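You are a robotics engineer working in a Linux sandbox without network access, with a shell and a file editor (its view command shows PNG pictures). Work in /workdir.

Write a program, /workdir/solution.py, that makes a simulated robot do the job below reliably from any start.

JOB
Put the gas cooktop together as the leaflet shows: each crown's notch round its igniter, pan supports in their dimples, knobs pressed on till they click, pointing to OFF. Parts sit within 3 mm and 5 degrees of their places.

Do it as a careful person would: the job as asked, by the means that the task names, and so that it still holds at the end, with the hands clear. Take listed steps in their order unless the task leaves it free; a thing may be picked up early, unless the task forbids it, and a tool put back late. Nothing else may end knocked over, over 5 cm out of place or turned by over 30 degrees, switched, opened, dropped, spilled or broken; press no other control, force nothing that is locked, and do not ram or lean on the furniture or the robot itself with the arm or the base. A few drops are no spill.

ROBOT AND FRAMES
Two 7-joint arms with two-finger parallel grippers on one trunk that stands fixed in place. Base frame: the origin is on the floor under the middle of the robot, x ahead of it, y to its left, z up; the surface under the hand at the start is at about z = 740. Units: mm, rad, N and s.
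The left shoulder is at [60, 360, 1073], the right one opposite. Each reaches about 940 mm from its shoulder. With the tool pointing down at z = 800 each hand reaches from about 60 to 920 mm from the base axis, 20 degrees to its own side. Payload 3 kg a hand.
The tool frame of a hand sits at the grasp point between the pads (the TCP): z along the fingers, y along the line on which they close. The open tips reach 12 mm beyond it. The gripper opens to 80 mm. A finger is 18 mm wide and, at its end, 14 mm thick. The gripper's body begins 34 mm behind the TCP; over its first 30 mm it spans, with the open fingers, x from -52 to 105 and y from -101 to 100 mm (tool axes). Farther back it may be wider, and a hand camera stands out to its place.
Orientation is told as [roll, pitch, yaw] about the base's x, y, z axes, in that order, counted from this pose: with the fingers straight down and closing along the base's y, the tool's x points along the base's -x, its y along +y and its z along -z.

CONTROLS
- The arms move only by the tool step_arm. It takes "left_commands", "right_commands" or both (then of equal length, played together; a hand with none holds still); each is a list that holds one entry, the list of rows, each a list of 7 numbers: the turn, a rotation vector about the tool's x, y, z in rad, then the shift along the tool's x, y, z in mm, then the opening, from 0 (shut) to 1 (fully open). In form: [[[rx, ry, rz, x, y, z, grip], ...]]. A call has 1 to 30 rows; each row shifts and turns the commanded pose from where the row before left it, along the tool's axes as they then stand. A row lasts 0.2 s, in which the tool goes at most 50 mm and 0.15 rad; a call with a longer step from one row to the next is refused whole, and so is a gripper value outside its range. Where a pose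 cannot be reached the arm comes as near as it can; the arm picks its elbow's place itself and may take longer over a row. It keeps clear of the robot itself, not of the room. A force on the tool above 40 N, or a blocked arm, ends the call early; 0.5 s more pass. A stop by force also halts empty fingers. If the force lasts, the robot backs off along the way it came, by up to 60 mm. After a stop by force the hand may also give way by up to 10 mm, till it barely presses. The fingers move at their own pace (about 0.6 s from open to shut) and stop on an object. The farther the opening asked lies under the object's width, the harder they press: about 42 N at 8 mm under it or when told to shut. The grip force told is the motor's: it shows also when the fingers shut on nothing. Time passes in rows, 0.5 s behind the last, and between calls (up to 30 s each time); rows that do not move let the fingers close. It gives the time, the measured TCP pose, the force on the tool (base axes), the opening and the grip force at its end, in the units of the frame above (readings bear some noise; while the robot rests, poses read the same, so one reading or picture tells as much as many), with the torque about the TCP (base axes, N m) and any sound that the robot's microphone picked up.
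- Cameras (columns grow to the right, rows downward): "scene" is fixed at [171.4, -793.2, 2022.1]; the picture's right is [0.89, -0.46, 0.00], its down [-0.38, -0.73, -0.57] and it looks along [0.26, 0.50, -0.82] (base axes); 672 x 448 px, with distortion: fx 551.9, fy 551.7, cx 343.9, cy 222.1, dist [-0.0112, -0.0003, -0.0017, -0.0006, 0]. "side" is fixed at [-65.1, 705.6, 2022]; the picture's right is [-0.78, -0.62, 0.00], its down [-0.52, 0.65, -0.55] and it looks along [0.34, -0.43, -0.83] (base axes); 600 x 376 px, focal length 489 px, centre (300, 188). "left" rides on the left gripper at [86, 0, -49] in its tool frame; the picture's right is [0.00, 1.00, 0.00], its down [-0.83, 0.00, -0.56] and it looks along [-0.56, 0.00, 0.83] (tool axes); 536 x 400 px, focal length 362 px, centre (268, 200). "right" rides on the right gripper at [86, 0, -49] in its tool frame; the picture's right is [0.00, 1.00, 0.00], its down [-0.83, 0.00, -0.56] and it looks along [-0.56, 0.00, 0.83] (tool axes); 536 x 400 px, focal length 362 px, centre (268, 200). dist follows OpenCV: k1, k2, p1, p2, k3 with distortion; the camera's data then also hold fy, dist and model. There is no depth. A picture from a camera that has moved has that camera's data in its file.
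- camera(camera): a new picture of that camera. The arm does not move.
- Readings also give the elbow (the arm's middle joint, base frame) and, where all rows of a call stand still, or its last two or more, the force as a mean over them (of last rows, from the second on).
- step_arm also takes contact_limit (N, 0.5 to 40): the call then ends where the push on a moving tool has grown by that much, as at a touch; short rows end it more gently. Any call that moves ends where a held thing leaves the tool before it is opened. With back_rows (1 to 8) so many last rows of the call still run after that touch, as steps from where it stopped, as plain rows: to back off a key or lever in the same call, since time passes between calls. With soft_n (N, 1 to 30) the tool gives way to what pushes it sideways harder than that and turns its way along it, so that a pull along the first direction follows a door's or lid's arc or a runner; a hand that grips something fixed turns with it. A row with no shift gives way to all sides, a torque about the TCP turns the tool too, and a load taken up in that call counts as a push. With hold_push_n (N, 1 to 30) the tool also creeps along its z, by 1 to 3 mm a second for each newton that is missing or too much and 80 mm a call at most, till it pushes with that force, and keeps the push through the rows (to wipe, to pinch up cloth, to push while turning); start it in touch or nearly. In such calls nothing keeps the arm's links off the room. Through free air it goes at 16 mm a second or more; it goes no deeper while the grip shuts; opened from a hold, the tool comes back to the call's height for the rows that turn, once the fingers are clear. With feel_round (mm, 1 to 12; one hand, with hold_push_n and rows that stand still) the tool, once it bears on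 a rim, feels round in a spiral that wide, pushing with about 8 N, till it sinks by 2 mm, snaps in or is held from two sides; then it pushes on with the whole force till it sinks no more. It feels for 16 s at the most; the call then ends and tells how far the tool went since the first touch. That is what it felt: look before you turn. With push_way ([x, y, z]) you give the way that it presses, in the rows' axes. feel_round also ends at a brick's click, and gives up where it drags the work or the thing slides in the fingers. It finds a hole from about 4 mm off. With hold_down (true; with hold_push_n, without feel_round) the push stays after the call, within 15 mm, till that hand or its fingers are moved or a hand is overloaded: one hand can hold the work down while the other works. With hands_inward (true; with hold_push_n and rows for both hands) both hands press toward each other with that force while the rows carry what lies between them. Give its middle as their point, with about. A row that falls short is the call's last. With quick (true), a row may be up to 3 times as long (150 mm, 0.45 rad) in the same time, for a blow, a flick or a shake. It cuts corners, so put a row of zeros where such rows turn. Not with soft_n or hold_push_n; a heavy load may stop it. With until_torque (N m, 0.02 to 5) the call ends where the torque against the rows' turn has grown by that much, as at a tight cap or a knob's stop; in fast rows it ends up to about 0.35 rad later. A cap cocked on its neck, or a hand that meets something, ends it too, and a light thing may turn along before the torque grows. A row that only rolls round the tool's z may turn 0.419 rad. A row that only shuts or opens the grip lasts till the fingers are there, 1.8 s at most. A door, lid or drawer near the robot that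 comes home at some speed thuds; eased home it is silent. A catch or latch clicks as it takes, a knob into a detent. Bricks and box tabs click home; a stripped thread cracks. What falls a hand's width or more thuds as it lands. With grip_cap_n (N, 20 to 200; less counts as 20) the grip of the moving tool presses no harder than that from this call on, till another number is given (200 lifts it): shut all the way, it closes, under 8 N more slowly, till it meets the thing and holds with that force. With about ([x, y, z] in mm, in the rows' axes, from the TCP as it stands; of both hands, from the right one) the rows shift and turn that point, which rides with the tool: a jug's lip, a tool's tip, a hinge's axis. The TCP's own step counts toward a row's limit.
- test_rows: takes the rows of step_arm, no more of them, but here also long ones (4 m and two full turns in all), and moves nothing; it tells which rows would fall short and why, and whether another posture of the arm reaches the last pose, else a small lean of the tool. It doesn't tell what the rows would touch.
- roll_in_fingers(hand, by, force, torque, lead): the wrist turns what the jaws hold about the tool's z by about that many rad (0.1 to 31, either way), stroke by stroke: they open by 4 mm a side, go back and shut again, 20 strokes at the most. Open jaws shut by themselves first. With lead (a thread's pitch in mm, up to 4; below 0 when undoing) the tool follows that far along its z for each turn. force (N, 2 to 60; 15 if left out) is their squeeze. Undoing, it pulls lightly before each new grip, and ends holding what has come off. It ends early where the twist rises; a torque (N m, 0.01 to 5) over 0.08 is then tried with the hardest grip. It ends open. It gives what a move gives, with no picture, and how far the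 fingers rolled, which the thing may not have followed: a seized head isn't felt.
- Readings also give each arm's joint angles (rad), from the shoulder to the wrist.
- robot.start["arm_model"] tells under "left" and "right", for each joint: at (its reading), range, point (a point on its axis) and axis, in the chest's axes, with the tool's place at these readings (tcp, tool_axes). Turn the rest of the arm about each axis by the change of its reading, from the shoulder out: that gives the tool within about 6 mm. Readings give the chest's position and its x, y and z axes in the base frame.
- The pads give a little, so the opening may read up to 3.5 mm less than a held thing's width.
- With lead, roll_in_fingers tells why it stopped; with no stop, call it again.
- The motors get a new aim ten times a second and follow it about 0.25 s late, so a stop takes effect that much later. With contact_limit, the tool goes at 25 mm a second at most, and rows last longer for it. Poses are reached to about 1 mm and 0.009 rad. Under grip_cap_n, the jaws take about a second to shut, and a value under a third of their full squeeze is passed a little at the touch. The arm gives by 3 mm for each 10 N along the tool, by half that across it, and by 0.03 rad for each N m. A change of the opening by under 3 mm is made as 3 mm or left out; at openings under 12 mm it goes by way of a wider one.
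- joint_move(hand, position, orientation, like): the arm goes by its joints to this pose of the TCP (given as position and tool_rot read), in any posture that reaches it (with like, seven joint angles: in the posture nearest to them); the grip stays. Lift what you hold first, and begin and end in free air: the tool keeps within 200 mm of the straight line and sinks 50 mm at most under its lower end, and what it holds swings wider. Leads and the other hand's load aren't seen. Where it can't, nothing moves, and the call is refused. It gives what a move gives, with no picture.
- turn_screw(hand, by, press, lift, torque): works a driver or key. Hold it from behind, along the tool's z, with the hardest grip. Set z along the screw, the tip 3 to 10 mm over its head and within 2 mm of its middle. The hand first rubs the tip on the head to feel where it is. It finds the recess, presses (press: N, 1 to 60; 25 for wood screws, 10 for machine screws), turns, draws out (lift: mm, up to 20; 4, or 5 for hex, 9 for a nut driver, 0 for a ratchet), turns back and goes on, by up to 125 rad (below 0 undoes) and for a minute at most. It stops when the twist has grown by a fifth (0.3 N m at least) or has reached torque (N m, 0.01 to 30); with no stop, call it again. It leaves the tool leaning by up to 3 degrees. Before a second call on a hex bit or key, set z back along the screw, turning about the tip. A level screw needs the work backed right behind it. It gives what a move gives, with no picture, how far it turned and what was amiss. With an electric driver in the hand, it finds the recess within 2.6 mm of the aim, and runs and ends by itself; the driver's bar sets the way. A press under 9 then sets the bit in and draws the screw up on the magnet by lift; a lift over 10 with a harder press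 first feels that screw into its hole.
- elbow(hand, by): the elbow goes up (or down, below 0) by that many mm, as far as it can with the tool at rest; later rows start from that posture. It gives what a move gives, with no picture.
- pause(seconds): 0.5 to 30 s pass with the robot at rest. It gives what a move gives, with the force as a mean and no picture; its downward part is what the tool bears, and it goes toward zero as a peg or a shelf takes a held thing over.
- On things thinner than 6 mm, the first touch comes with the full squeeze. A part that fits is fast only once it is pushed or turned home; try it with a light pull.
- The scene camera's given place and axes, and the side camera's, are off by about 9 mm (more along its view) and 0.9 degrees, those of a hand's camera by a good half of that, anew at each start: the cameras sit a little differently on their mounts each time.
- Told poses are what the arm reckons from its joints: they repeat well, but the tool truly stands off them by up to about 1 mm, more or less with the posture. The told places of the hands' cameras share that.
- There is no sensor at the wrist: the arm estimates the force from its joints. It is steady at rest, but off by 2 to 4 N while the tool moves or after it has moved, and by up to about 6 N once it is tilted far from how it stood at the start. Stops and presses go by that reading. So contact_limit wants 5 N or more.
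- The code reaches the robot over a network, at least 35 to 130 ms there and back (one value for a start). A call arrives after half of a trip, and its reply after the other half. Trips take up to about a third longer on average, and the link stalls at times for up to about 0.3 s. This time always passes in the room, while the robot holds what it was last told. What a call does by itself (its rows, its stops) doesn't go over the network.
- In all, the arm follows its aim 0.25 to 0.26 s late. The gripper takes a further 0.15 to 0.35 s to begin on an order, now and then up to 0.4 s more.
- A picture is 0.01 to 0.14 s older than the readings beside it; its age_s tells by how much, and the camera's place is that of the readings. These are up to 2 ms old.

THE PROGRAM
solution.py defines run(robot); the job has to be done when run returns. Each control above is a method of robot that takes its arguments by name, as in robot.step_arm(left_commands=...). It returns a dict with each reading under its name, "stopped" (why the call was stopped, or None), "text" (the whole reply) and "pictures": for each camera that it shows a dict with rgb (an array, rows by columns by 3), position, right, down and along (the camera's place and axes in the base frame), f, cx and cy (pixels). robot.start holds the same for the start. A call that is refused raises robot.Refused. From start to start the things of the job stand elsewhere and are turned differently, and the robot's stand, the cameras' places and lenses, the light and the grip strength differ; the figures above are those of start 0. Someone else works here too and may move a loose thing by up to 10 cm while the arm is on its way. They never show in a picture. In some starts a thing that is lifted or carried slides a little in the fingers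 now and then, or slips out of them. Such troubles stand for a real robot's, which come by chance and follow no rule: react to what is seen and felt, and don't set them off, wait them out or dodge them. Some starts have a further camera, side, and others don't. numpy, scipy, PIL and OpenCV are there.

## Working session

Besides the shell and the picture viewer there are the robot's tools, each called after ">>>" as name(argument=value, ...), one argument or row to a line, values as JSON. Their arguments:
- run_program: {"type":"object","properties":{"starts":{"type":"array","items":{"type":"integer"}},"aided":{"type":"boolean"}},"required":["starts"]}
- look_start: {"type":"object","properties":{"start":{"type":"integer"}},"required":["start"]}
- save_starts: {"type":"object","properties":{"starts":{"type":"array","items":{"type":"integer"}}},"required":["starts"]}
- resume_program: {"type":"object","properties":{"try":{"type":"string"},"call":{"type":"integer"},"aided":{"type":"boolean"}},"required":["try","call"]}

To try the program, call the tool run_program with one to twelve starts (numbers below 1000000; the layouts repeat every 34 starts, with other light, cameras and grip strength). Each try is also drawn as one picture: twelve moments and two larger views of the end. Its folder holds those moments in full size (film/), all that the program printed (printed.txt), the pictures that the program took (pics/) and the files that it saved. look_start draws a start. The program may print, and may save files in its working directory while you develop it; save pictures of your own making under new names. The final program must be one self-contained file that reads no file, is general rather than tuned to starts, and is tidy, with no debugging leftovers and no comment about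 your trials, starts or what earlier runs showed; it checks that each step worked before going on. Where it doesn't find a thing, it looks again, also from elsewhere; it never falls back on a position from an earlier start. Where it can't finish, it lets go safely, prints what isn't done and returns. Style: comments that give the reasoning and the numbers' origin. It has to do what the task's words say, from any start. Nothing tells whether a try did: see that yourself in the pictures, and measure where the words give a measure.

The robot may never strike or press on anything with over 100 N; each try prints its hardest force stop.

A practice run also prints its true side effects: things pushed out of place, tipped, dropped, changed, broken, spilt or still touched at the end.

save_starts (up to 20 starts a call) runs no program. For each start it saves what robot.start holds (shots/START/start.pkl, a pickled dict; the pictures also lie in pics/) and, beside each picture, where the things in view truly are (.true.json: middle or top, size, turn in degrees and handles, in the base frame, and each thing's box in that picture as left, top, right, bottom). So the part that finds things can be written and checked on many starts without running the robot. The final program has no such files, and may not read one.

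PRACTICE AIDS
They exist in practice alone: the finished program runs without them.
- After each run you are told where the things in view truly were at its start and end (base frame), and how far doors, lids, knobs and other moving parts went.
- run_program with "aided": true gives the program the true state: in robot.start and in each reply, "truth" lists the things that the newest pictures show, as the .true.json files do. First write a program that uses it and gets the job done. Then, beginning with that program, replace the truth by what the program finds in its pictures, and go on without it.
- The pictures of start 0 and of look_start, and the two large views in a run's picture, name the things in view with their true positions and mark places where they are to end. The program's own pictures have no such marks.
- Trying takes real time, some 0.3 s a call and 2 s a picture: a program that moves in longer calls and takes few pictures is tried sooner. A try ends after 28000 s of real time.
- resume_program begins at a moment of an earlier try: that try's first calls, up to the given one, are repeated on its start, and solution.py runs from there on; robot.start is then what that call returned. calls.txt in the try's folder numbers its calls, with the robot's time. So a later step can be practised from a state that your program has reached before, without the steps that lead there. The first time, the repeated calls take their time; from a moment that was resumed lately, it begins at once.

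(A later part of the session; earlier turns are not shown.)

```bash
cd /workdir && cat src/40_arm.py src/50_room.py
```

```text
# ---------------------------------------------------------------------------- the arms

FULL_OPENING = 80.0
TOOL_DOWN = np.diag([-1.0, 1.0, -1.0])


class Setback(Exception):
    """A step didn't work; it may be tried again after a fresh look."""


def stance(point, yaw, lean=0.0, roll=0.0):
    """A pose of the tool as x, y, z, yaw, lean and roll.

    The camera looks toward the yaw, which is not wrapped since the wrist has end stops.
    A positive lean points the fingers the same way and brings the camera underneath.
    Without roll the jaws close on the level.
    """
    return np.array([*point, yaw, lean, roll], float)


def tool_pose(at):
    return Pose(at[:3], Rotation.from_euler("xyz", (at[5], -at[4], at[3])).as_matrix() @ TOOL_DOWN)


def stance_of(tool, near_yaw):
    roll, pitch, yaw = Rotation.from_matrix(tool.R @ TOOL_DOWN).as_euler("xyz")
    return stance(tool.p, near_yaw + wrap(yaw - near_yaw), -pitch, roll)


def apart(one, other):
    """How far two stances are apart, with turns counted as arcs of 100 mm radius."""
    return np.linalg.norm((one - other) * (1, 1, 1, 100, 100, 100))


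def camera_stance(camera, yaw, tilt):
    """The stance that puts the camera at this point, looking that far off the vertical."""
    at = stance((0, 0, 0), yaw, tilt - CAMERA_TILT)
    return stance(camera - tool_pose(at)(CAMERA_IN_TOOL.p), *at[3:])


def raised(at, by):
    return at + stance(by * UP, 0)


def between(path, pace, turning=0.14):
    """Stances along a path, at most pace (mm) and turning (rad) apart, without the first one."""
    for start, end in zip(path, path[1:]):
        leg = end - start
        count = np.ceil(max(np.linalg.norm(leg[:3]) / pace, np.linalg.norm(leg[3:]) / turning, 1))
        yield from np.linspace(start, end, int(count) + 1)[1:]


class Arm:
    def __init__(self, robot, side):
        self.robot, self.side = robot, side
        self.outward = 1 if side == "left" else -1
        self.shoulder = np.add(robot.start["chest position"], robot.start["arm_model"][side]["point"][1])
        self.mount = np.zeros(6)
        self.heard = ""
        self.read(robot.start)
        self.grip = self.opening        # the opening asked for
        self.load = None                # the part in the fingers
        self.hold = None                # its pose in the tool frame

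    def read(self, reply):
        self.tool = Pose(np.array(reply[self.side + "_position"], float),
                         Rotation.from_euler("xyz", reply[self.side + "_tool_rot"]).as_matrix() @ TOOL_DOWN)
        # With the tool downward, the joints that turn about the vertical add up to its yaw;
        # the left arm's are mirrored.
        joints = reply[self.side + "_joint angles"]
        self.at = stance_of(self.tool, self.outward * (joints[6] - joints[0] - joints[2]))
        self.opening = reply[self.side + "_gripper_width"]
        self.heard += str(reply.get("heard", ""))

    def commands(self, stances):
        rows, last = [], self.tool
        for at in stances:
            step = last.inverse() * tool_pose(at)
            rows.append([*Rotation.from_matrix(step.R).as_rotvec(), *step.p,
                         np.clip(self.grip / FULL_OPENING, 0, 1)])
            last = tool_pose(at)
        return {self.side + "_commands": [np.array(rows).tolist()]}

    def play(self, stances, **options):
        """One call through these stances; tells why it was stopped, if it was."""
        reply = self.robot.step_arm(**self.commands(stances), **options)
        self.read(reply)
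        return reply["stopped"]

    def stay(self, rows, **options):
        """One call whose rows stand still."""
        still = [0.0] * 6 + [min(self.grip / FULL_OPENING, 1.0)]
        reply = self.robot.step_arm(**{self.side + "_commands": [[still] * rows]}, **options)
        self.read(reply)
        return reply["stopped"]

    def move(self, *path, pace=45.0, **options):
        """Go through these stances in straight lines; still rows keep the corners sharp."""
        stances = []
        for leg in zip((self.at, *path), path):
            if len(path) == 1 or apart(*leg) > 0.01:
                stances += [*between(leg, pace), leg[1]]
        for chunk in np.array_split(stances + [path[-1]], len(stances) // 30 + 1):
            # Rows are steps, so each call has to begin where the one before was to end.
            if np.linalg.norm(self.at[:3] - chunk[0][:3]) > pace + 4:
                return "out of reach"
            stopped = self.play(chunk, **options)
            if stopped:
                return stopped
        return "out of reach" if np.linalg.norm(self.at[:3] - path[-1][:3]) > 6 else None

    def go(self, *path, **options):
        stopped = self.move(*path, **options)
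        if stopped:
            raise Setback(f"the {self.side} arm was stopped: {stopped}")

    def can_follow(self, path):
        """Whether the robot itself finds the path within reach and clear of its own body."""
        stances = list(between([self.at, *path], 400.0, 1.2))
        return "fall short" not in self.robot.test_rows(**self.commands(stances))["text"]

    def set_jaws(self, opening):
        self.grip = opening
        self.stay(2)

    def look(self):
        picture = self.robot.camera(camera=self.side)["pictures"][self.side]
        return View(picture, self.tool.p, self.opening, self.mount)

    def wrist(self, at):
        """The wrist's middle lies 210 mm behind the TCP and 88 mm aside, toward the shoulder."""
        along = tool_pose(at).R[:, 2]
        behind = at[:3] - 210 * along
        aside = np.cross(along, np.cross(self.shoulder - behind, along))
        return behind + 88 * aside / np.linalg.norm(aside)

    def bearing(self, point):
        return np.arctan2(point[1] - self.shoulder[1], point[0] - self.shoulder[0])

    def strain(self, at):
        """0 for an easy stance, 1 at the edge of what the arm should be asked for.

        The wrist can be 173 to 719 mm from the shoulder, and the last joint turns 164 degrees
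        either way from a middle that lies 45 degrees inward.
        """
        reach = np.linalg.norm(self.wrist(at) - self.shoulder)
        twist = abs(np.degrees(at[3] - self.middle_yaw(at)))
        return max((reach - 640) / 75, (260 - reach) / 75, (twist - 110) / 45, 0)

    def middle_yaw(self, point):
        return self.bearing(point) - np.radians(45) * self.outward

    def unwound(self, at):
        """The same pose, with the yaw counted from the middle of the wrist's range."""
        middle = self.middle_yaw(at)
        return stance(at[:3], middle + wrap(at[3] - middle), *at[4:])

    def drawn_in(self, at):
        """The stance moved toward the shoulder, if that is needed to reach it with ease."""
        inward = stance(-10 * heading(self.bearing(at)), 0)
        return min((at + k * inward for k in range(30)), key=lambda near: max(self.strain(near), 0.6))


# ---------------------------------------------------------------------------- keeping clear

MARGINS = (2.5, 5.0, 10.0, 17.5)


def skin(xs, ys, zs, spacing):
    """Points all over the faces of a box."""
    points = box(*[np.linspace(*span, int(abs(span[1] - span[0]) / spacing) + 2) for span in (xs, ys, zs)])
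    return points[(np.isclose(points, points.min(axis=0)) | np.isclose(points, points.max(axis=0))).any(axis=1)]


# The hand in the tool frame: its body, which widens toward the flange, the plug on one side of
# it, the camera and its bracket on the other, and the last link with the handle that lies along the body.
HAND = np.vstack([skin((-22, 22), (-103, 103), (-34, -55), 7), skin((-32, 32), (-103, 103), (-55, -110), 14),
                  skin((-53, -22), (-17, 17), (-44, -82), 7), skin((72, 112), (-16, 16), (-46, -85), 7),
                  skin((22, 72), (-16, 16), (-58, -85), 9), skin((-38, 38), (-92, 92), (-108, -155), 19),
                  lathe([(48, z) for z in range(-105, -300, -20)], sides=16)])
BALL = lathe([(62 * np.sin(angle), -62 * np.cos(angle)) for angle in (0.2, 0.6, 1.0, 1.5)], sides=20)


@lru_cache
def hand_points(opening):
    inner = opening / 2
    finger = np.vstack([skin((-9, 9), (inner, inner + 15), (12.5, -5), 5),
                        skin((-11, 11), (inner + 8, inner + 21), (-5, -14), 6),
                        skin((-12, 12), (inner + 10, inner + 27), (-14, -34), 6)])
    return np.vstack([finger, finger * (1, -1, 1), HAND])


@lru_cache
def part_points(kind):
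    if kind is SUPPORT:
        return np.vstack([skin(*zip(piece.points.min(axis=0), piece.points.max(axis=0)), 7)
                          for piece in kind.shape])
    return lathe([(radius, 0) for radius in np.linspace(2, kind.radius, 6)], sides=24)


def arm_points(arm, at, opening, load=None):
    """Points of the hand, of what it holds (in the tool frame), and of the wrist and forearm."""
    wrist = arm.wrist(at)
    # The elbow stands higher than the shoulder.
    forearm = arm.shoulder + 120 * UP - wrist
    balls = [BALL + wrist + along * forearm / np.linalg.norm(forearm) for along in (0, 80, 160)]
    hand = hand_points(round(opening)) if load is None else np.vstack([hand_points(round(opening)), load])
    return np.vstack([tool_pose(at)(hand), *balls])


class Relief:
    """The heights of what stands on the table, grown by each of the margins.

    A hand that is clear of these heights is also clear all the way straight up.
    """
    CELL = 2.5
    CORNER = np.array([-100.0, -1100.0])

    def __init__(self, bodies):
        heights = np.zeros((640, 960), np.float32)
        for body in sorted(bodies, key=lambda points: points[:, 2].max()):
            hull = cv2.convexHull(np.round((body[:, :2] - self.CORNER) / self.CELL)[:, ::-1].astype(np.int32))
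            cv2.fillConvexPoly(heights, hull, float(body[:, 2].max()))
        self.grown = {}
        for margin in MARGINS:
            size = 2 * round(margin / self.CELL) + 1
            disc = cv2.getStructuringElement(cv2.MORPH_ELLIPSE, (size, size))
            self.grown[margin] = cv2.dilate(heights, disc) + 0.7 * margin

    def shortfall(self, points, margin):
        """How far the points have to be raised to keep the margin; below zero if they do."""
        cells = np.round((points[:, :2] - self.CORNER) / self.CELL).astype(int)
        heights = self.grown[margin]
        return (heights[tuple(np.clip(cells, 0, np.subtract(heights.shape, 1)).T)] - points[:, 2]).max()

    def clearance(self, points):
        return max((margin for margin in MARGINS if self.shortfall(points, margin) <= 0), default=0.0)


def stance_cost(arm, at, opening, relief, load=None):
    """How awkward a stance is, counting the way straight down to it; infinite if it won't do."""
    strain = arm.strain(at)
    # With the hand leaning, the camera or the plug comes down toward the table.
    if strain > 1 or arm.strain(raised(at, 80)) > 1 or tool_pose(at)(HAND)[:, 2].min() < TABLE_Z + 6:
        return np.inf
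    clearance = relief.clearance(arm_points(arm, at, opening, load))
    if not clearance:
        return np.inf
    across = max(0, -arm.outward * at[1]) / 300
    return (20 / clearance + 3 * strain ** 4 + 5 * abs(at[4]) + 30 * abs(at[5]) + across
            + 0.1 * abs(at[3] - arm.bearing(at)))


def routes(arm, goal, relief, lowest):
    """Ways to the goal, the best first: straight up, across on one level, straight down.

    The way across may draw back toward the robot at either end, to pass round the leaflet,
    and the hand turns between those two points.
    """
    load = None if arm.load is None else arm.hold(part_points(arm.load.kind))
    opening = max(arm.grip, arm.opening)
    higher = []
    shifts = [(0, 0), (-70, 0), (-150, 0), (-250, 0), (0, 90 * arm.outward), (100, 0)]
    for first, last in sorted(product(shifts, repeat=2), key=lambda pair: np.abs(pair).sum()):
        flat = [arm.at, arm.at + stance((*first, 0), 0), goal + stance((*last, 0), 0), goal]
        flat = [np.r_[at[:2], lowest, at[3:]] for at in flat]
        rise = 0.0
        for at in (flat[0], *between(flat, 15.0, 0.12)):
            # Near its ends the way may be as tight as the ends are.
            away = min(apart(at, flat[0]), apart(at, flat[-1]))
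            rise = max(rise, relief.shortfall(arm_points(arm, at, opening, load), MARGINS[int(min(away / 15, 3))]))
        heights = np.repeat(np.maximum(lowest + rise, (arm.at[2], goal[2])), 2)
        path = [np.r_[at[:2], height, at[3:]] for at, height in zip(flat, heights)] + [goal]
        if max(arm.strain(at) for at in between(path, 40.0, 0.3)) <= max(1.03, arm.strain(arm.at)):
            if lowest + rise <= max(lowest + 25, min(arm.at[2], goal[2])):
                yield path
            else:
                higher.append((4 * rise + np.abs((first, last)).sum(), path))
    yield from (path for _, path in sorted(higher, key=lambda entry: entry[0]))
```

```bash
cd /workdir && cat src/55_scene.py
```

```text
# ---------------------------------------------------------------------------- what is where

@dataclass(eq=False)
class Seat:
    """A place on the cooktop, and the part that has been seen to sit in it."""
    name: str
    kind: Kind
    place: tuple
    below: "Seat" = None        # has to be filled first
    part: Part = None

    def pose(self, cooktop):
        yaw = np.pi if self.kind.family == "crown" else 0.0
        return cooktop * Pose.level(*self.place, self.kind.seat_height, yaw)


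def seats_in_order():
    """The steps of the leaflet."""
    crowns = [Seat(f"{size} crown", CROWNS[size], at) for size, at in BURNERS.items()]
    caps = [Seat(f"{size} cap", CAPS[size], seat.place, seat) for size, seat in zip(BURNERS, crowns)]
    supports = [Seat(f"pan support over the {size} burner", SUPPORT, seat.place, seat)
                for size, seat in zip(BURNERS, caps)]
    seals = [Seat(f"{which} seal", SEAL, at) for which, at in zip(("far", "near"), SPINDLES)]
    knobs = [Seat(f"{which} knob", KNOB, seat.place, seat) for which, seat in zip(("far", "near"), seals)]
    return crowns + caps + supports + seals + knobs


def bodies_of(parts):
    return [part.pose(piece.points) for part in parts for piece in part.kind.shape if piece.solid]


def clash(one, other):
    """Whether two sightings can't both be true.  A small part may lie inside a support's frame."""
    apart = np.linalg.norm(one.pose.p[:2] - other.pose.p[:2])
    if SUPPORT in (one.kind, other.kind):
        return one.kind is other.kind and apart < 150
    return apart < 0.8 * (one.kind.radius + other.kind.radius)


class Scene:
    def __init__(self, cooktop):
        self.cooktop = cooktop
        self.leaflet = None
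        self.seats = seats_in_order()
        self.loose = []

    @property
    def seated(self):
        return [seat.part for seat in self.seats if seat.part]

    def fittings(self):
        """What stands up from the plate: cups, igniters, dimples and spindles."""
        bodies = [lathe([(3, 0), (3, SPINDLE_HEIGHT)], at) for at in SPINDLES]
        for size, (x, y) in BURNERS.items():
            radius = CROWNS[size].radius
            bodies += [lathe([(radius / 2 + 5, z) for z in (0, CUP_HEIGHT)], (x, y)),
                       lathe([(3, 0), (3, 23)], (x - radius + 4, y))]
            bodies += [points + (x, y, 0) for points in quarters(lathe([(10.5, 0), (9, 4)], (FOOT_SPAN, FOOT_SPAN)))]
        return [self.cooktop(points) for points in bodies]

    def leaflet_bodies(self):
        if self.leaflet is None:
            # Till it is found, all of the table behind the cooktop counts as taken by it.
            return [self.cooktop(box((180, TABLE[0][1]), (-250, 400), (-50, LEAFLET_TOP[2] - 50)))]
        # The board in steps, each reaching back to the foot of the prop.
        return [self.leaflet(box((k * LEAFLET_TOP[0] - 3, 197), (-212, 212), (0, (k + 0.025) * LEAFLET_TOP[2] + 3)))
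                for k in np.arange(0, 1, 0.025)]

    def bodies(self):
        room = [box((-900, 900), (-1200, 1200), (TABLE_Z - PLATE_Z,)), box(*SLAB[:2], (0,)), box(*CARTON),
                box((WALLS[0], 900), (-1200, 1200), (900,)), box((-900, 900), (WALLS[1], 1200), (900,))]
        return ([self.cooktop(body) for body in room] + self.fittings() + self.leaflet_bodies()
                + bodies_of(self.loose + self.seated))

    def relief_round(self, kind, point):
        """All but a part at this point and what it stands on, which the fingers have to come near."""
        floor = PLATE_Z if self.on_slab(point) else TABLE_Z
        return Relief([body for body in self.bodies() if body[:, 2].max() > floor + 1 and (
            np.ptp(body[:, :2], axis=0).max() > 80
            or np.linalg.norm((body.mean(axis=0) - point)[:2]) > min(kind.radius, 40))])

    def on_table(self, point, inset=0.0):
        local = self.cooktop.inverse()(point)
        return all(low + inset < value < high - inset for value, (low, high) in zip(local, TABLE))

    def on_slab(self, point):
        local = self.cooktop.inverse()(point)
        return all(low < value < high for value, (low, high) in zip(local, SLAB[:2]))

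    def sightings(self, view, kinds, middle, reach):
        """Parts of these kinds that the view shows round this point, on the table or the plate."""
        screens = [self.cooktop(box(*SLAB))]
        if self.leaflet is not None:
            screens.append(self.leaflet(LEAFLET[0].points))
        found = [part for part in find_parts(view, kinds, middle, reach, TABLE_Z, screens)
                 if self.on_table(part.pose.p) and not self.on_slab(part.pose.p)]
        for part in found:
            if part.kind.mark is not None:
                part.pose, _ = find_mark(view, part.kind, part.pose)
        return found

    def take_in(self, found):
        """Add the best sightings to the loose parts, up to the number that the seats call for."""
        for part in sorted(found, key=lambda part: -part.match):
            wanted = sum(seat.kind is part.kind and seat.part is None for seat in self.seats)
            known = sum(other.kind is part.kind for other in self.loose)
            if known < wanted and not any(clash(part, other) for other in self.loose):
                self.loose.append(part)


# ---------------------------------------------------------------------------- choosing grips

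# Leans end where the camera or the plug would touch the table.
LEANS = np.radians([0, 8, -8, 16, -16, 23, -24, -32, -40, -45])
BAR_GRIP = 39.0     # from a support's middle: as near to it as the pads fit on a bar
DETOUR = 12.0       # the cost of setting a part down and taking it anew


@dataclass
class Grip:
    cost: float
    arm: Arm
    at: np.ndarray
    direct: bool                # the part can go to its seat in this grip


def gaping(kind):
    """The opening with which the fingers go round a part."""
    return min(kind.grip_width + 16, FULL_OPENING)


def grip_stances(arm, part, lean, roll, step):
    kind = part.kind
    if kind is SUPPORT:
        spots = [(BAR_GRIP * heading(k * np.pi / 2), k * np.pi / 2 + about) for k in range(4) for about in (0, np.pi)]
    else:
        spots = [(np.zeros(3), yaw) for yaw in np.radians(np.arange(0, 360, step))]
    # A slanting hand keeps the middle of its pads over the spot, and its lowest corner at the
    # height that it has upright.  That corner may come down further beside a tall part.
    tips = box((-9, 9), (-gaping(kind) / 2 - 15, gaping(kind) / 2 + 15), (12.5,))
    tip_height = min(kind.grip_height - 12.5, 2.5) if roll else kind.grip_height - 12.5
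    slanted = tool_pose(stance((0, 0, 0), 0, lean, roll))
    offset = np.r_[-slanted((0, 0, 3.5))[:2], tip_height - slanted(tips)[:, 2].min()]
    for point, yaw in spots:
        yaw += part.pose.yaw
        yield arm.unwound(stance(part.pose(point) + turn(yaw * UP) @ offset, yaw, lean, roll))


def stance_holding(arm, hold, pose):
    """The stance that brings a part, held like this, to this pose."""
    return arm.unwound(stance_of(pose * hold.inverse(), 0.0))


def like_poses(kind, pose):
    """The poses in which a part of this kind sits just as well."""
    count = {"crown": 1, "knob": 1, "support": 4}.get(kind.family, 18)
    return [pose * Pose.level(0, 0, 0, k * 2 * np.pi / count) for k in range(count)]


def best_setting(arm, kind, hold, poses, relief):
    """The cost, the pose and the stance of the easiest way to set a held part down."""
    stances = [stance_holding(arm, hold, pose) for pose in poses]
    costs = [stance_cost(arm, at, gaping(kind), relief) for at in stances]
    best = int(np.argmin(costs))
    return costs[best], poses[best], stances[best]


def in_sight(at, part, relief):
    """Whether nothing stands between the hand's camera and a round part."""
    sight = np.linspace(tool_pose(at)(CAMERA_IN_TOOL.p), part.pose.p + part.kind.height / 2 * UP, 40)
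    return part.kind is SUPPORT or relief.clearance(sight) > 0


def grips(arms, part, seat, scene, slanting=True):
    """The ways to take a part, the best first.  A slanting grip serves only to fetch it nearer."""
    kind = part.kind
    poses = like_poses(kind, seat.pose(scene.cooktop))
    relief, seat_relief = (scene.relief_round(kind, pose.p) for pose in (part.pose, poses[0]))
    # With roll, the higher pad has to reach down to the part's side still.
    rolls = np.radians({"knob": (8, 16), "crown": (5, 9), "seal": (5,)}.get(kind.family, ()))
    rounds = [([(0.0, 0.0)], 10), (product(LEANS, [0.0]), 5), (product(LEANS, [*rolls, *-rolls]), 5)]
    found, setting_cost = [], {}
    for slants, step in rounds[:3 if slanting else 1]:
        for (lean, roll), arm in product(slants, arms):
            for at in grip_stances(arm, part, lean, roll, step):
                cost = stance_cost(arm, at, gaping(kind), relief)
                if np.isinf(cost) or not in_sight(raised(at, 130), part, relief):
                    continue
                cost += 0 if in_sight(at, part, relief) else 3
                # An arm that is already there shouldn't change its mind for a trifle.
                cost += min(apart(raised(at, arm.at[2] - at[2]), arm.at) / 25, 2)
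                hold = tool_pose(at).inverse() * part.pose
                if arm not in setting_cost or len(poses) < 5:
                    setting_cost[arm] = best_setting(arm, kind, hold, poses, seat_relief)[0] if step == 10 else np.inf
                setting = np.inf if lean or roll else setting_cost[arm]
                if kind.family == "crown":
                    # On the far side the notch is out of the picture; near a pad it makes the grip
                    # less sure, and the pad would meet the igniter.
                    cost += 2 * (hold.R[0, 0] < 0) + 4 * (abs(hold.R[1, 0]) > 0.85)
                    setting = np.inf if abs(hold.R[1, 0]) > 0.85 else setting
                found.append(Grip(cost + min(setting, DETOUR), arm, at, setting < DETOUR))
        if any(grip.cost < DETOUR + 11 for grip in found):
            break
    return sorted(found, key=lambda grip: grip.cost)


def staging_stance(arm, arms, seat, scene):
    """Where to set the held part down on the table, so that the next grip can seat it."""
    kind = arm.load.kind
    relief = Relief([body for body in scene.bodies() if body[:, 2].max() > TABLE_Z + 1])
    footprint = lathe([(radius, 0) for radius in np.linspace(0, kind.radius + 10, 12)])
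    grid = Grid(*TABLE, 35.0)
    spots = scene.cooktop(np.dstack([grid.x, grid.y, np.full_like(grid.x, TABLE_Z - PLATE_Z)])).reshape(-1, 3)
    spots = [spot for spot in spots if scene.on_table(spot, kind.radius + 30)
             and relief.clearance(footprint + spot) == MARGINS[-1]]
    target = seat.pose(scene.cooktop).p
    spots.sort(key=lambda spot: np.linalg.norm(spot - target) + 0.5 * np.linalg.norm(spot - arm.at[:3]))
    found = []
    for spot in spots:
        poses = [Pose.level(*spot, yaw) for yaw in np.radians(np.arange(0, 360, 30))]
        cost, pose, at = best_setting(arm, kind, arm.hold, poses, relief)
        if np.isfinite(cost):
            found += [(cost + grip.cost, pose, at)
                      for grip in grips(arms, Part(kind, pose), seat, scene, slanting=False)[:1] if grip.direct]
            if len(found) == 10:
                break
    return min(found, key=lambda entry: entry[0], default=None)
```

```bash
cd /workdir && cat src/60_job.py
```

```text
# ---------------------------------------------------------------------------- the job

TRAVEL_Z = 870.0        # of an empty hand, whose tips then clear a seated pan support
SURVEY_Z = 1270.0       # of the camera, which then takes in 780 by 580 mm of the table
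# How far over its seat a part is lined up: 5 mm or more above the cup, spindle or dimple.
HOVER = {"crown": 20.0, "cap": 14.0, "support": 15.0, "seal": 31.0, "knob": 30.0}


class Job:
    def __init__(self, robot):
        self.arms = [Arm(robot, "right"), Arm(robot, "left")]
        self.scene = None
        self.searches = 0

    # ------------------------------------------------------------------------ getting about

    def parking(self, arm):
        """High at the arm's own side; the left one has to stay short of the wall."""
        if arm.side == "right":
            return stance((340, -600, 1060), 0)
        return stance((340, 420 if self.scene is None else np.clip(self.scene.cooktop.p[1] + 560, 420, 680), 1060), 0)

    def travel(self, arm, goal):
        for other in self.arms:
            if other is not arm and apart(other.at, self.parking(other)) > 20:
                self.find_way(other, self.parking(other))
        self.find_way(arm, goal)

    def find_way(self, arm, goal):
        if self.scene is None:
            return arm.go(goal)     # both ends are higher than anything on the table
        if arm.load:
            # Carried just over the plate, a part that slips out doesn't fall far.
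            lowest = PLATE_Z + 12 + arm.load.kind.grip_height
        else:
            lowest = TRAVEL_Z if apart(arm.at, goal) > 40 else min(arm.at[2], goal[2])
        for path in islice(routes(arm, goal, Relief(self.scene.bodies()), lowest), 10):
            if arm.can_follow(path):
                return arm.go(*path, pace=30.0 if arm.load else 45.0)
        raise Setback(f"the {arm.side} arm finds no free way")

    # ------------------------------------------------------------------------ looking round

    def look_from(self, arm, x, y, tilt):
        y = np.clip(y, arm.shoulder[1] - 260, arm.shoulder[1] + 260)
        self.travel(arm, camera_stance(np.array([x, y, SURVEY_Z]), 0.0, np.radians(tilt)))
        return arm.look()

    def overview(self, arm, shift=(0, 0)):
        """Four views of the arm's half of the table."""
        one, other = self.scene.cooktop.p[1] + np.array((-90, -430) if arm.side == "right" else (250, 560))
        for x, y, tilt in ((400, one, 5), (400, other, 5), (590, other, 20), (590, one, 20)):
            yield self.look_from(arm, x + shift[0], y + shift[1], tilt)

    def calibrate(self, arm, views):
        aim = self.scene.cooktop((0, -50, 0) if arm.side == "right" else (0, 170, 0))
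        views = list(views)
        for height, twist in ((190, -60), (110, -80), (60, 0), (110, 80)):
            yaw = arm.middle_yaw(aim) - arm.outward * np.radians(twist)
            ahead = (height - CAMERA_IN_TOOL.p[2]) * np.tan(CAMERA_TILT) - CAMERA_IN_TOOL.p[0]
            self.travel(arm, arm.drawn_in(stance(aim + height * UP - ahead * heading(yaw), yaw)))
            views.append(arm.look())
        arm.mount, fit = calibrate(views, arm.mount, self.scene.cooktop)
        if fit.match < 0.4:
            raise Setback(f"the {arm.side} camera's pictures of the plate don't agree")
        self.scene.cooktop = Pose.level(*fit.pose.p[:2], PLATE_Z, fit.pose.yaw)

    def survey(self):
        for (x, tilt), arm in product(((400, 5), (560, 15), (300, 10)), self.arms):
            fit = find_cooktop(self.look_from(arm, x, 300 if arm.side == "left" else -100, tilt))
            if fit:
                self.scene = Scene(Pose.level(*fit.pose.p[:2], PLATE_Z, fit.pose.yaw))
                break
        else:
            raise Setback("the cooktop wasn't found")
        views = []
        for arm in sorted(self.arms, key=lambda other: other is not arm):
            views += self.overview(arm)
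            self.calibrate(arm, views[-4:])
        fit = find_leaflet(views[2:4] + views[6:], self.scene.cooktop)
        self.scene.leaflet = fit and fit.pose
        self.scene.take_in([part for view in views for part in self.sightings(view, [*ROUND_KINDS, SUPPORT])])

    def sightings(self, view, kinds):
        along = view.camera.R[:, 2]
        return self.scene.sightings(view, kinds, view.camera.p + along * (TABLE_Z - view.camera.p[2]) / along[2], 420)

    def search(self, kind):
        """Look over the table again, each time from somewhat other places."""
        self.searches += 1
        shift = 50 * heading(2.4 * self.searches)
        for arm in sorted(self.arms, key=lambda arm: -apart(arm.at, self.parking(arm))):
            for view in self.overview(arm, shift):
                self.scene.take_in(self.sightings(view, [kind]))
                if any(part.kind is kind for part in self.scene.loose):
                    return
        raise Setback(f"no {kind.name} was found")

    # ------------------------------------------------------------------------ taking a part

    def refit(self, view, part, reach):
        """Where the view shows a loose part, within reach (mm) of where it was; or None."""
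        kind, pose = part.kind, part.pose
        fit = fit_shape([view], kind.shape, pose, (reach, reach, 0.3, 0, 0, 0.05 * (kind is SUPPORT)), reach)
        if fit.match < 0.5 or fit.count < 20:
            return None
        if kind.mark is None:
            return fit.pose
        pose, clarity = find_mark(view, kind, fit.pose)
        pose = pose if clarity > 1.5 else fit.pose
        return fit_shape([view], kind.marked_shape, pose, (1, 1, 0.3, 0, 0, 0.05), 1).pose

    def watch(self, arm, part):
        """Look at the part below the hand; tells whether it lies still where it was thought to."""
        view = arm.look()
        before, pose = part.pose, self.refit(view, part, 6)
        if pose:
            part.pose = pose
            return np.linalg.norm(pose.p - before.p) < 3
        # Someone may have moved it.  From higher up, the camera takes in 10 cm all round.
        self.scene.loose.remove(part)
        self.travel(arm, arm.drawn_in(camera_stance(before.p + 300 * UP, arm.at[3], np.radians(8))))
        self.scene.take_in(self.scene.sightings(arm.look(), [part.kind], before.p, 200))
        return False

    def choose(self, seat):
        if not any(part.kind is seat.kind for part in self.scene.loose):
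            self.search(seat.kind)
        options = [(grip, part) for part in self.scene.loose if part.kind is seat.kind
                   for grip in grips(self.arms, part, seat, self.scene)[:1]]
        if not options:
            raise Setback(f"no hand can get at the {seat.kind.name}")
        return min(options, key=lambda option: option[0].cost)

    def take(self, seat):
        """Close a hand on a part for this seat."""
        still = None
        for _ in range(10):
            grip, part = self.choose(seat)
            arm, relief = grip.arm, self.scene.relief_round(part.kind, part.pose.p)
            above = next(at for at in (raised(grip.at, by) for by in (70, 100, 130)) if in_sight(at, part, relief))
            if part is not still or apart(arm.at, above) > 25:
                self.travel(arm, above)
                arm.set_jaws(gaping(part.kind))
                still = part if self.watch(arm, part) else None
            elif self.close_on(arm, part, grip.at, in_sight(grip.at, part, relief)):
                return grip
            else:
                still = None
        raise Setback(f"the {seat.kind.name} couldn't be gripped")

    def close_on(self, arm, part, at, visible):
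        above = raised(at, arm.at[2] - at[2])
        arm.go(above)
        arm.move(at, pace=5.0, contact_limit=8)
        pose = self.refit(arm.look(), part, 3) if visible else part.pose
        if arm.at[2] < at[2] + 2.5 and pose and np.linalg.norm(pose.p - part.pose.p) < 3:
            at = at + stance((pose.p - part.pose.p) * (1, 1, 0), 0)
            part.pose = pose
            if apart(arm.at, at) > 1:
                arm.move(at, pace=5.0, contact_limit=8)
            arm.set_jaws(0)
            if abs(arm.opening - part.kind.grip_width) < 3.5:
                # The pads draw the part into their middle, and square it to themselves.
                arm.hold = tool_pose(stance(arm.at[:3], *arm.at[3:5])).inverse() * part.pose
                if part.kind is not SUPPORT:
                    arm.hold.p[1] = 0
                arm.load = part
                self.scene.loose.remove(part)
                return True
            arm.set_jaws(gaping(part.kind))
        arm.go(raised(arm.at, above[2] - arm.at[2]))
        return False

    # ------------------------------------------------------------------------ setting it down

    def check_hold(self, arm, view):
        """Measure anew how the part sits in the fingers."""
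        kind = arm.load.kind
        if arm.opening < kind.grip_width - 4:
            raise Setback(f"the {kind.name} slipped out")
        turning = 0.03 if kind.mark is not None or kind is SUPPORT else 0
        frame = Pose(view.tool((0, 0, 3.5)), view.tool.R)
        fit = fit_shape([view], kind.marked_shape, view.tool * arm.hold, (1.5, 0.5, 0.7, 0, 0.01, turning), 3, frame)
        if fit.match < 0.4:
            raise Setback(f"the {kind.name} has shifted in the fingers")
        arm.hold = view.tool.inverse() * fit.pose

    def let_go(self, arm):
        part = arm.load
        part.pose = arm.tool * arm.hold
        arm.set_jaws(gaping(part.kind))
        arm.load = None
        arm.go(raised(arm.at, 55), pace=15.0)
        return part

    def set_aside(self, arm, seat):
        """Put the part on a free spot of the table, from which it can be taken to its seat."""
        staging = staging_stance(arm, self.arms, seat, self.scene)
        if staging is None:
            raise Setback("there is no room on the table")
        _, pose, at = staging
        self.travel(arm, raised(at, 20))
        self.check_hold(arm, arm.look())
        arm.move(raised(stance_holding(arm, arm.hold, pose), -4), pace=3.0, contact_limit=6)
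        part = self.let_go(arm)
        part.pose = Pose.level(*part.pose.p[:2], TABLE_Z, part.pose.yaw)
        self.scene.loose.append(part)

    def plate_in(self, view, parts):
        """The cooktop as this view has it, which takes out what the arm's posture adds."""
        frame = Pose(view.tool.p * (1, 1, 0) + PLATE_Z * UP, np.eye(3))
        fit = fit_shape([view], COOKTOP, self.scene.cooktop, (1.5, 1.5, 0.5, 0, 0, 0.003), 2.5, frame,
                        bodies_of(self.scene.seated + parts))
        return fit.pose if fit.match > 0.4 and fit.count > 30 else self.scene.cooktop

    def line_up(self, arm, seat):
        """Bring the part over its seat; gives the stance that puts it home."""
        kind, home = seat.kind, seat.pose(self.scene.cooktop)
        cost, pose, at = best_setting(arm, kind, arm.hold, like_poses(kind, home),
                                      self.scene.relief_round(kind, home.p))
        if np.isinf(cost):
            raise Setback(f"the {kind.name} can't be seated in this grip")
        on_plate = self.scene.cooktop.inverse() * pose
        self.travel(arm, raised(at, HOVER[kind.family] + 6))
        for _ in range(4):
            view = arm.look()
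            self.check_hold(arm, view)
            plate = self.plate_in(view, [Part(kind, view.tool * arm.hold)])
            at = stance_holding(arm, arm.hold, plate * on_plate)
            off = apart(raised(at, arm.at[2] - at[2]), arm.at)
            arm.go(raised(at, HOVER[kind.family]))
            if off < 1.5:
                break
        return at

    def put_home(self, arm, seat):
        kind = seat.kind
        at = self.line_up(arm, seat)
        arm.heard = ""
        arm.move(raised(at, -3), pace=2.5, contact_limit=6)
        if arm.at[2] > at[2] + 3:
            arm.stay(10, hold_push_n=6, feel_round=4)
        if arm.at[2] > at[2] + 4:
            arm.go(raised(arm.at, at[2] + HOVER[kind.family] - arm.at[2]), pace=10.0)
            raise Setback(f"the {kind.name} doesn't go in")
        if kind is SEAL:
            arm.move(raised(arm.at, -8), pace=1.0, contact_limit=14)
        if kind is KNOB:
            for push in (30, 36):
                if "snap" not in arm.heard:
                    arm.move(raised(arm.at, -16), pace=1.0, contact_limit=push)
        part = self.let_go(arm)
        self.inspect(arm, seat, part)

    def inspect(self, arm, seat, part):
        kind = seat.kind
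        view = arm.look()
        plate = self.plate_in(view, [part])
        home = min(like_poses(kind, seat.pose(plate)), key=lambda pose: abs(wrap(pose.yaw - part.pose.yaw)))
        turning = 0.05 if kind.mark is not None or kind is SUPPORT else 0
        fit = fit_shape([view], kind.marked_shape, home, (1, 1, 2, 0.02, 0.02, turning), 3)
        error = home.inverse() * fit.pose
        part.pose = fit.pose
        self.last_error = (fit, error)
        seat.part = part

    def install(self, seat):
        for _ in range(3):
            grip = self.take(seat)
            if grip.direct:
                return self.put_home(grip.arm, seat)
            self.set_aside(grip.arm, seat)
        raise Setback(f"the {seat.kind.name} can't be brought to its seat")

    def recover(self, seat):
        for arm in self.arms:
            if arm.load and arm.opening > arm.load.kind.grip_width - 4:
                self.set_aside(arm, seat)
            elif arm.load:
                self.let_go(arm)

    def run(self):
        for arm in self.arms:
            arm.go(raised(arm.at, 1060 - arm.at[2]))
        self.survey()
        for seat in self.scene.seats:
            for _ in range(3):
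                if seat.part or (seat.below and not seat.below.part):
                    break
                try:
                    self.install(seat)
                except Setback as setback:
                    print(f"{seat.name}: {setback}")
                    self.recover(seat)
        for arm in self.arms:
            self.find_way(arm, self.parking(arm))
        print("not done:", [seat.name for seat in self.scene.seats if not seat.part])


def run(robot):
    Job(robot).run()
```

```bash
cd /workdir && cat dev/trace.py dev/lib.py dev/tr.sh dev/build.py dev/t_find2.py dev/t_find.py dev/t_plan.py; ls runs | tail -20; ls runs/017_start41 | head -20
```

```text
# ---- development tracing (not part of the final program)
import pickle as _pk, time as _t, sys as _sys, traceback as _tb
_LOG=open('trace.txt','w'); _N=[0]; _T=[0.0]; _TRUTH=[None]
def _log(*a): print('%5.0f'%_T[0],*a,file=_LOG,flush=True)
def _r(x,n=1): return np.round(np.asarray(x,float),n).tolist()
def _pp(P): return '%s rpy%s'%(_r(P.p),_r(Rotation.from_matrix(P.R).as_euler('xyz',degrees=True)))
def _who():
    f=_sys._getframe(2)
    while f and not (isinstance(f.f_locals.get('self'),Job) and f.f_code.co_name not in('find_way','travel','w')): f=f.f_back
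    return f.f_code.co_name if f else '?'
class _Robot:
    def __init__(s,r): s.r=r; s.start=r.start; s.Refused=r.Refused; s.calls=0
    def step_arm(s,**k):
        r=s.r.step_arm(**k); s.calls+=1; _T[0]=r['time']; side='left' if 'left_commands' in k else 'right'
        o={a:b for a,b in k.items() if 'commands' not in a}
        _log(' #%d'%s.calls,_who(),side[0],len(k[side+'_commands'][0]),o or '',r[side+'_position'],_r(np.degrees(r[side+'_tool_rot'])),'f',r[side+'_force'],'w',r[side+'_gripper_width'],r.get('heard',''),(r['stopped'] or '')[:130])
        return r
    def test_rows(s,**k):
        r=s.r.test_rows(**k); s.calls+=1
        if 'fall short' in r['text']: _log('  test_rows',r['text'][:300])
        return r
    def camera(s,**k):
        r=s.r.camera(**k); s.calls+=1; s.pic=r['pictures'][k['camera']]; _TRUTH[0]=r.get('truth'); return r
    def __getattr__(s,n): return getattr(s.r,n)
_look=Arm.look
def look(self):
    v=_look(self); _N[0]+=1; w=_who(); v.n=_N[0]
    _pk.dump(dict(pic=self.robot.pic,p=self.tool.p,w=self.opening,mount=self.mount,side=self.side,truth=_TRUTH[0],who=w,load=self.load and self.load.kind.name,hold=self.load and (self.hold.p,self.hold.R),
        ck=_JOB[0].scene and (_JOB[0].scene.cooktop.p,_JOB[0].scene.cooktop.yaw),seated=[(p.kind.name,p.pose.p,p.pose.R) for p in _JOB[0].scene.seated] if _JOB[0].scene else [],loose=[(p.kind.name,p.pose.p,p.pose.R) for p in _JOB[0].scene.loose] if _JOB[0].scene else []),open('v%03d.pkl'%_N[0],'wb'))
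    _log(' LOOK v%03d'%_N[0],w); return v
Arm.look=look
_fit=fit_shape
def fit_shape(views,shape,pose,*a,**k):
    f=_fit(views,shape,pose,*a,**k); w=_sys._getframe(1).f_code.co_name
    if not w.startswith('find'): _log('    fit',w,'m%.2f n%d'%(f.match,f.count),'d',_pp(Pose(f.pose.p-pose.p,f.pose.R@pose.R.T)),'->',_r(f.pose.p),_r(np.degrees(f.pose.yaw)))
    return f
def _wrap(name,after):
    fn=getattr(Job,name)
    def w(self,*a,**k):
        r=fn(self,*a,**k); after(self,r,*a); return r
    setattr(Job,name,w)
def _true(kind,p):
    c=[t for t in _TRUTH[0] or [] if kind.family in t['name'] and np.hypot(*(np.array(t['centre'][:2])-p[:2]))<30]
    return [(t['centre'],t['yaw'],t['tilt'],t['foot_top_z']) for t in c]
_wrap('calibrate',lambda s,r,arm,v:_log('CAL',arm.side,_r(arm.mount[:3]),_r(arm.mount[3:],4),_pp(s.scene.cooktop)))
_wrap('survey',lambda s,r:_log('SURVEY leaflet',s.scene.leaflet and _pp(s.scene.leaflet),*['\n      %s %s %.0f m%.2f'%(p.kind.name,_r(p.pose.p[:2],0),np.degrees(p.pose.yaw),p.match) for p in s.scene.loose]))
_wrap('choose',lambda s,r,seat:_log('CHOOSE',seat.name,r[0].arm.side,'c%.1f'%r[0].cost,_r(r[0].at[:3]),_r(np.degrees(r[0].at[3:])),'direct' if r[0].direct else 'STAGE'))
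_wrap('check_hold',lambda s,r,arm,v:_log('    hold',_r(arm.hold.p),'part',_pp(v.tool*arm.hold),_true(arm.load.kind,v.tool.p)))
_wrap('inspect',lambda s,r,arm,seat,part:_log('SEATED',seat.name,*([_pp(s.last_error[1])] if hasattr(s,'last_error') else []),_true(seat.kind,part.pose.p)))
_JOB=[None]; _print=print
def run(robot):
    global print
    def print(*a,**k):
        _print(*a,**k)
        if 'file' not in k: _log('PRINT',*a)
    t=_t.time(); R=_Robot(robot); _JOB[0]=Job(R)
    try: _JOB[0].run()
    except Exception: print(_tb.format_exc()[-700:])
    _print('time %.0f real %.0f cpu %.0f calls %d pics %d'%(_T[0],_t.time()-t,_t.process_time(),R.calls,_N[0]))
import glob,pickle,os,sys,time
sys.path.insert(0,'/workdir/dev')
from mont import mont
_src=''.join(open(f).read() for f in sorted(glob.glob('/workdir/src/*.py')))
open(f'/tmp/_all{os.getpid()}.py','w').write(_src); import shutil; shutil.copy(f'/tmp/_all{os.getpid()}.py',f'/workdir/dev/_t{os.getpid()}'); os.replace(f'/workdir/dev/_t{os.getpid()}','/workdir/dev/_all.py'); os.remove(f'/tmp/_all{os.getpid()}.py')
from _all import *
View.rgb=property(lambda v:(v.levels/2)**2/110-6)
TR=pickle.load(open('/workdir/dev/truth.pkl','rb'))
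def load(run,pat='v*'): return [pickle.load(open(f,'rb')) for f in sorted(glob.glob(f'/workdir/runs/{run}/{pat}.pkl'))]
def mkview(v,mount=np.zeros(6)): return View(v['pic'],v['p'],v.get('w',80.),mount)
def survey_raw(s): return load(os.path.basename(glob.glob(f'/workdir/runs/0[01]*_start{s+34}')[0]),'s[0-3]*')
def overlay(view,shape,pose,z=3,crop=True,gamma=.7,im=None,pad=25):
    pl,px,n,e=outline(view,shape,pose,None)
    if im is None: im=cv2.resize((255*(view.rgb/255)**gamma).astype(np.uint8),None,fx=z,fy=z,interpolation=cv2.INTER_CUBIC)
    for p in px: cv2.circle(im,tuple(int(round(((c+.5)*z-.5)*4)) for c in p),3,(0,255,0),-1,shift=2)
    if crop and len(px):
        a=np.maximum((px.min(0)-pad)*z,0).astype(int); b=((px.max(0)+pad)*z).astype(int); im=im[a[1]:b[1],a[0]:b[0]]
    return np.ascontiguousarray(im[::-1,::-1]) if crop is not None else im
CK=pickle.load(open('/workdir/dev/ck.pkl','rb'))
KIND={'large burner crown':CROWNS['large'],'small burner crown':CROWNS['small'],'large burner cap':CAPS['large'],'small burner cap':CAPS['small'],'spindle seal':SEAL,'cooktop knob':KNOB,'pan support':SUPPORT}
def survey(s):
    mL,mR,cL,cR=CK[s]
    if s in(2,20): mR=np.zeros(6)
    return [mkview(v,(mL,mR)[k%2]) for k,v in enumerate(survey_raw(s))],Pose.level(*cL.p[:2],790,cL.yaw)
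def truth_pose(t):
    return Pose.level(*t['centre'][:2],t['foot_top_z'][0],np.radians(t['yaw']+(90 if 'knob' in t['name'] else -90 if 'crown' in t['name'] else 0)))
def RV(run,n):
    d=pickle.load(open(glob.glob(f'/workdir/runs/{run}*')[0]+'/v%03d.pkl'%n,'rb')); v=View(d['pic'],d['p'],d['w'],d['mount']); v.d=d; return v
BYNAME={k.name:k for k in ROUND_KINDS+[SUPPORT]}
def show(items,cols=4,scale=.75,gamma=.7,out='/workdir/v/m.png'):
    ims=[]
    for it in items:
        v=RV(*it[:2]); im=(255*(v.rgb/255)**gamma).astype(np.uint8)[::-1,::-1].copy(); cv2.putText(im,'%s v%d %s'%(it[0][-7:],it[1],v.d['who']),(5,392),0,.6,(255,255,0),2); ims.append(im)
    mont(ims,out,cols,scale)
#!/bin/bash
# usage: tr.sh run from-pattern nlines
grep -m1 -A$3 -- "$2" /workdir/runs/$1*/trace.txt | cut -c1-190 | sed 's/stopped in row \([0-9]*\) (.* hand): the force on the tool changed.*/TOUCH\1/; s/contact_limit/cl/; s/, /,/g; s/-0\.0\b/0/g; s/\.0\b//g; s/  */ /g'
import glob,sys
src=''.join(open(f).read() for f in sorted(glob.glob('/workdir/src/*.py')))
for extra in sys.argv[1:]: src+='\n\n'+open(extra).read()
open('/workdir/solution.py','w').write(src.rstrip()+'\n')
print(len(src.splitlines()),'lines')
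import sys; sys.path.insert(0,'/workdir/dev')
from lib import *
np.set_printoptions(precision=2,suppress=True,linewidth=200)
R=pickle.load(open('/tmp/r1.pkl','rb'))+pickle.load(open('/tmp/r2.pkl','rb'))
for k in ROUND_KINDS+[SUPPORT]:
    best=[]
    for s in range(34):
        for i,x in enumerate(TR[s]):
            if KIND.get(x['name']) is k:
                m=[r for r in R if r['s']==s and r['tp']==i]
                if not m: print('MISS',s,k.name,x['centre']); continue
                b=max(m,key=lambda r:r['m']); best.append([b['m'],*b['dbg'],s])
    fp=np.array([[r['m'],*r['dbg'],r['s']] for r in R if r['kind']==k.name and r['tp']<0]).reshape(-1,5)
    best=np.array(best)
    print(k.name,'worst TP',best[np.argsort(best[:,0])[:2]].round(2).tolist(),'minring %.2f'%best[:,1].min(),'\n   FP',len(fp),fp[np.argsort(-fp[:,0])[:3]].round(2).tolist())
import sys; sys.path.insert(0,'/workdir/dev')
from lib import *
R=[]
for s in map(int,sys.argv[2:]):
    vs,ck=survey(s)
    f=find_leaflet([vs[k] for k in (2,3,4,5)],ck); lf=f.pose
    screens=[ck(box(*SLAB)),lf(LEAFLET[0].points)]
    for k,v in enumerate(vs):
        mid=v.camera.p+v.camera.R[:,2]*(v.camera.p[2]-740)/-v.camera.R[2,2]
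        for p in find_parts(v,ROUND_KINDS+[SUPPORT],mid,420,740,screens):
            q=ck.inverse()(p.pose.p)
            if TABLE[0][0]<q[0]<TABLE[0][1] and TABLE[1][0]<q[1]<TABLE[1][1]:
                tp=[i for i,x in enumerate(TR[s]) if KIND.get(x['name']) is p.kind and np.hypot(*(p.pose.p[:2]-x['centre'][:2]))<20]
                R.append(dict(s=s,v=k,kind=p.kind.name,tp=tp[0] if tp else -1,dbg=getattr(p,'dbg',(0,0,0)),m=p.match,pose=(p.pose.p,p.pose.yaw),lf=lf))
pickle.dump(R,open(sys.argv[1],'wb'))
import sys; sys.path.insert(0,'/workdir/dev')
from lib import *
np.set_printoptions(precision=0,suppress=True,linewidth=200)
LF=pickle.load(open('/workdir/dev/lf.pkl','rb'))
class Rb: start=pickle.load(open(sorted(glob.glob('/workdir/shots/*/start.pkl'))[0],'rb'))
def mkscene(s):
    c=CK[s][2]; sc=Scene(Pose.level(*c.p[:2],790,c.yaw)); l=LF[s]; sc.leaflet=Pose(l.p,l.R) if hasattr(l,'R') else Pose.level(*l[0],l[1])
    sc.loose=[Part(KIND[t['name']],truth_pose(t)) for t in TR[s] if t['name'] in KIND]
    return sc
def route(arm,goal,sc,lowest):
    t=time.time(); p=next(routes(arm,goal,Relief(sc.bodies()),lowest),None); arm.at=goal
    return 'NOROUTE' if p is None else 'z%d'%max(a[2] for a in p[:4])
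if __name__=='__main__':
  for s in map(int,sys.argv[1:]):
    t0=time.time(); sc=mkscene(s); arms=[Arm(Rb,'right'),Arm(Rb,'left')]; out=[]
    for a in arms: a.at=stance((330,480*a.outward,900),0)
    for seat in sc.seats:
        for k in range(3):
            opts=[(g,p) for p in sc.loose if p.kind is seat.kind for g in grips(arms,p,seat,sc)[:1]]
            if not opts: out.append(f'{seat.name}: NOGRIP'); break
            g,p=min(opts,key=lambda o:o[0].cost); a=g.arm
            a.grip=a.opening=gaping(p.kind); r1=route(a,raised(g.at,70),sc,870); a.at=g.at
            a.load=p; a.hold=tool_pose(stance(g.at[:3],*g.at[3:5])).inverse()*p.pose; sc.loose.remove(p); a.grip=a.opening=p.kind.grip_width
            if g.direct:
                c,pose,at=best_setting(a,p.kind,a.hold,like_poses(p.kind,seat.pose(sc.cooktop)),sc.relief_round(p.kind,seat.pose(sc.cooktop).p))
                r2=route(a,raised(at,30),sc,800+p.kind.grip_height); a.at=raised(at,50); a.load=None; p.pose=pose; seat.part=p
                if g.cost>11 or 'NO' in r1+r2 or max(int(r[1:]) for r in (r1,r2) if r[0]=='z')>(1000 if 'crown' in seat.name else 900): out.append(f'{seat.name}: {a.side} cost {g.cost:.0f} {r1} {r2}')
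                break
            st=staging_stance(a,arms,seat,sc)
            if st is None: out.append(f'{seat.name}: NOSTAGE'); a.load=None; break
            r2=route(a,raised(st[2],30),sc,800+p.kind.grip_height); a.load=None; p0=p.pose.p; p.pose=st[1]; sc.loose.append(p)
            out.append(f'{seat.name}: stage {a.side[0]} {np.degrees(g.at[3:]).round()} c{g.cost:.0f} {r1} {r2}')
    print(s,'%.0fs'%(time.time()-t0),' | '.join(out),flush=True)
011_start59
011_start60
011_start61
011_start62
011_start63
011_start64
011_start65
011_start66
011_start67
012_start1
013_start1
014_start4
015_start1
016_start1
017_start34
017_start37
017_start38
017_start39
017_start40
017_start41
calls.txt
film
film.png
pics
printed.txt
solution.py
trace.txt
v001.pkl
v002.pkl
v003.pkl
v004.pkl
v005.pkl
v006.pkl
v007.pkl
v008.pkl
v009.pkl
v010.pkl
v011.pkl
v012.pkl
v013.pkl
```

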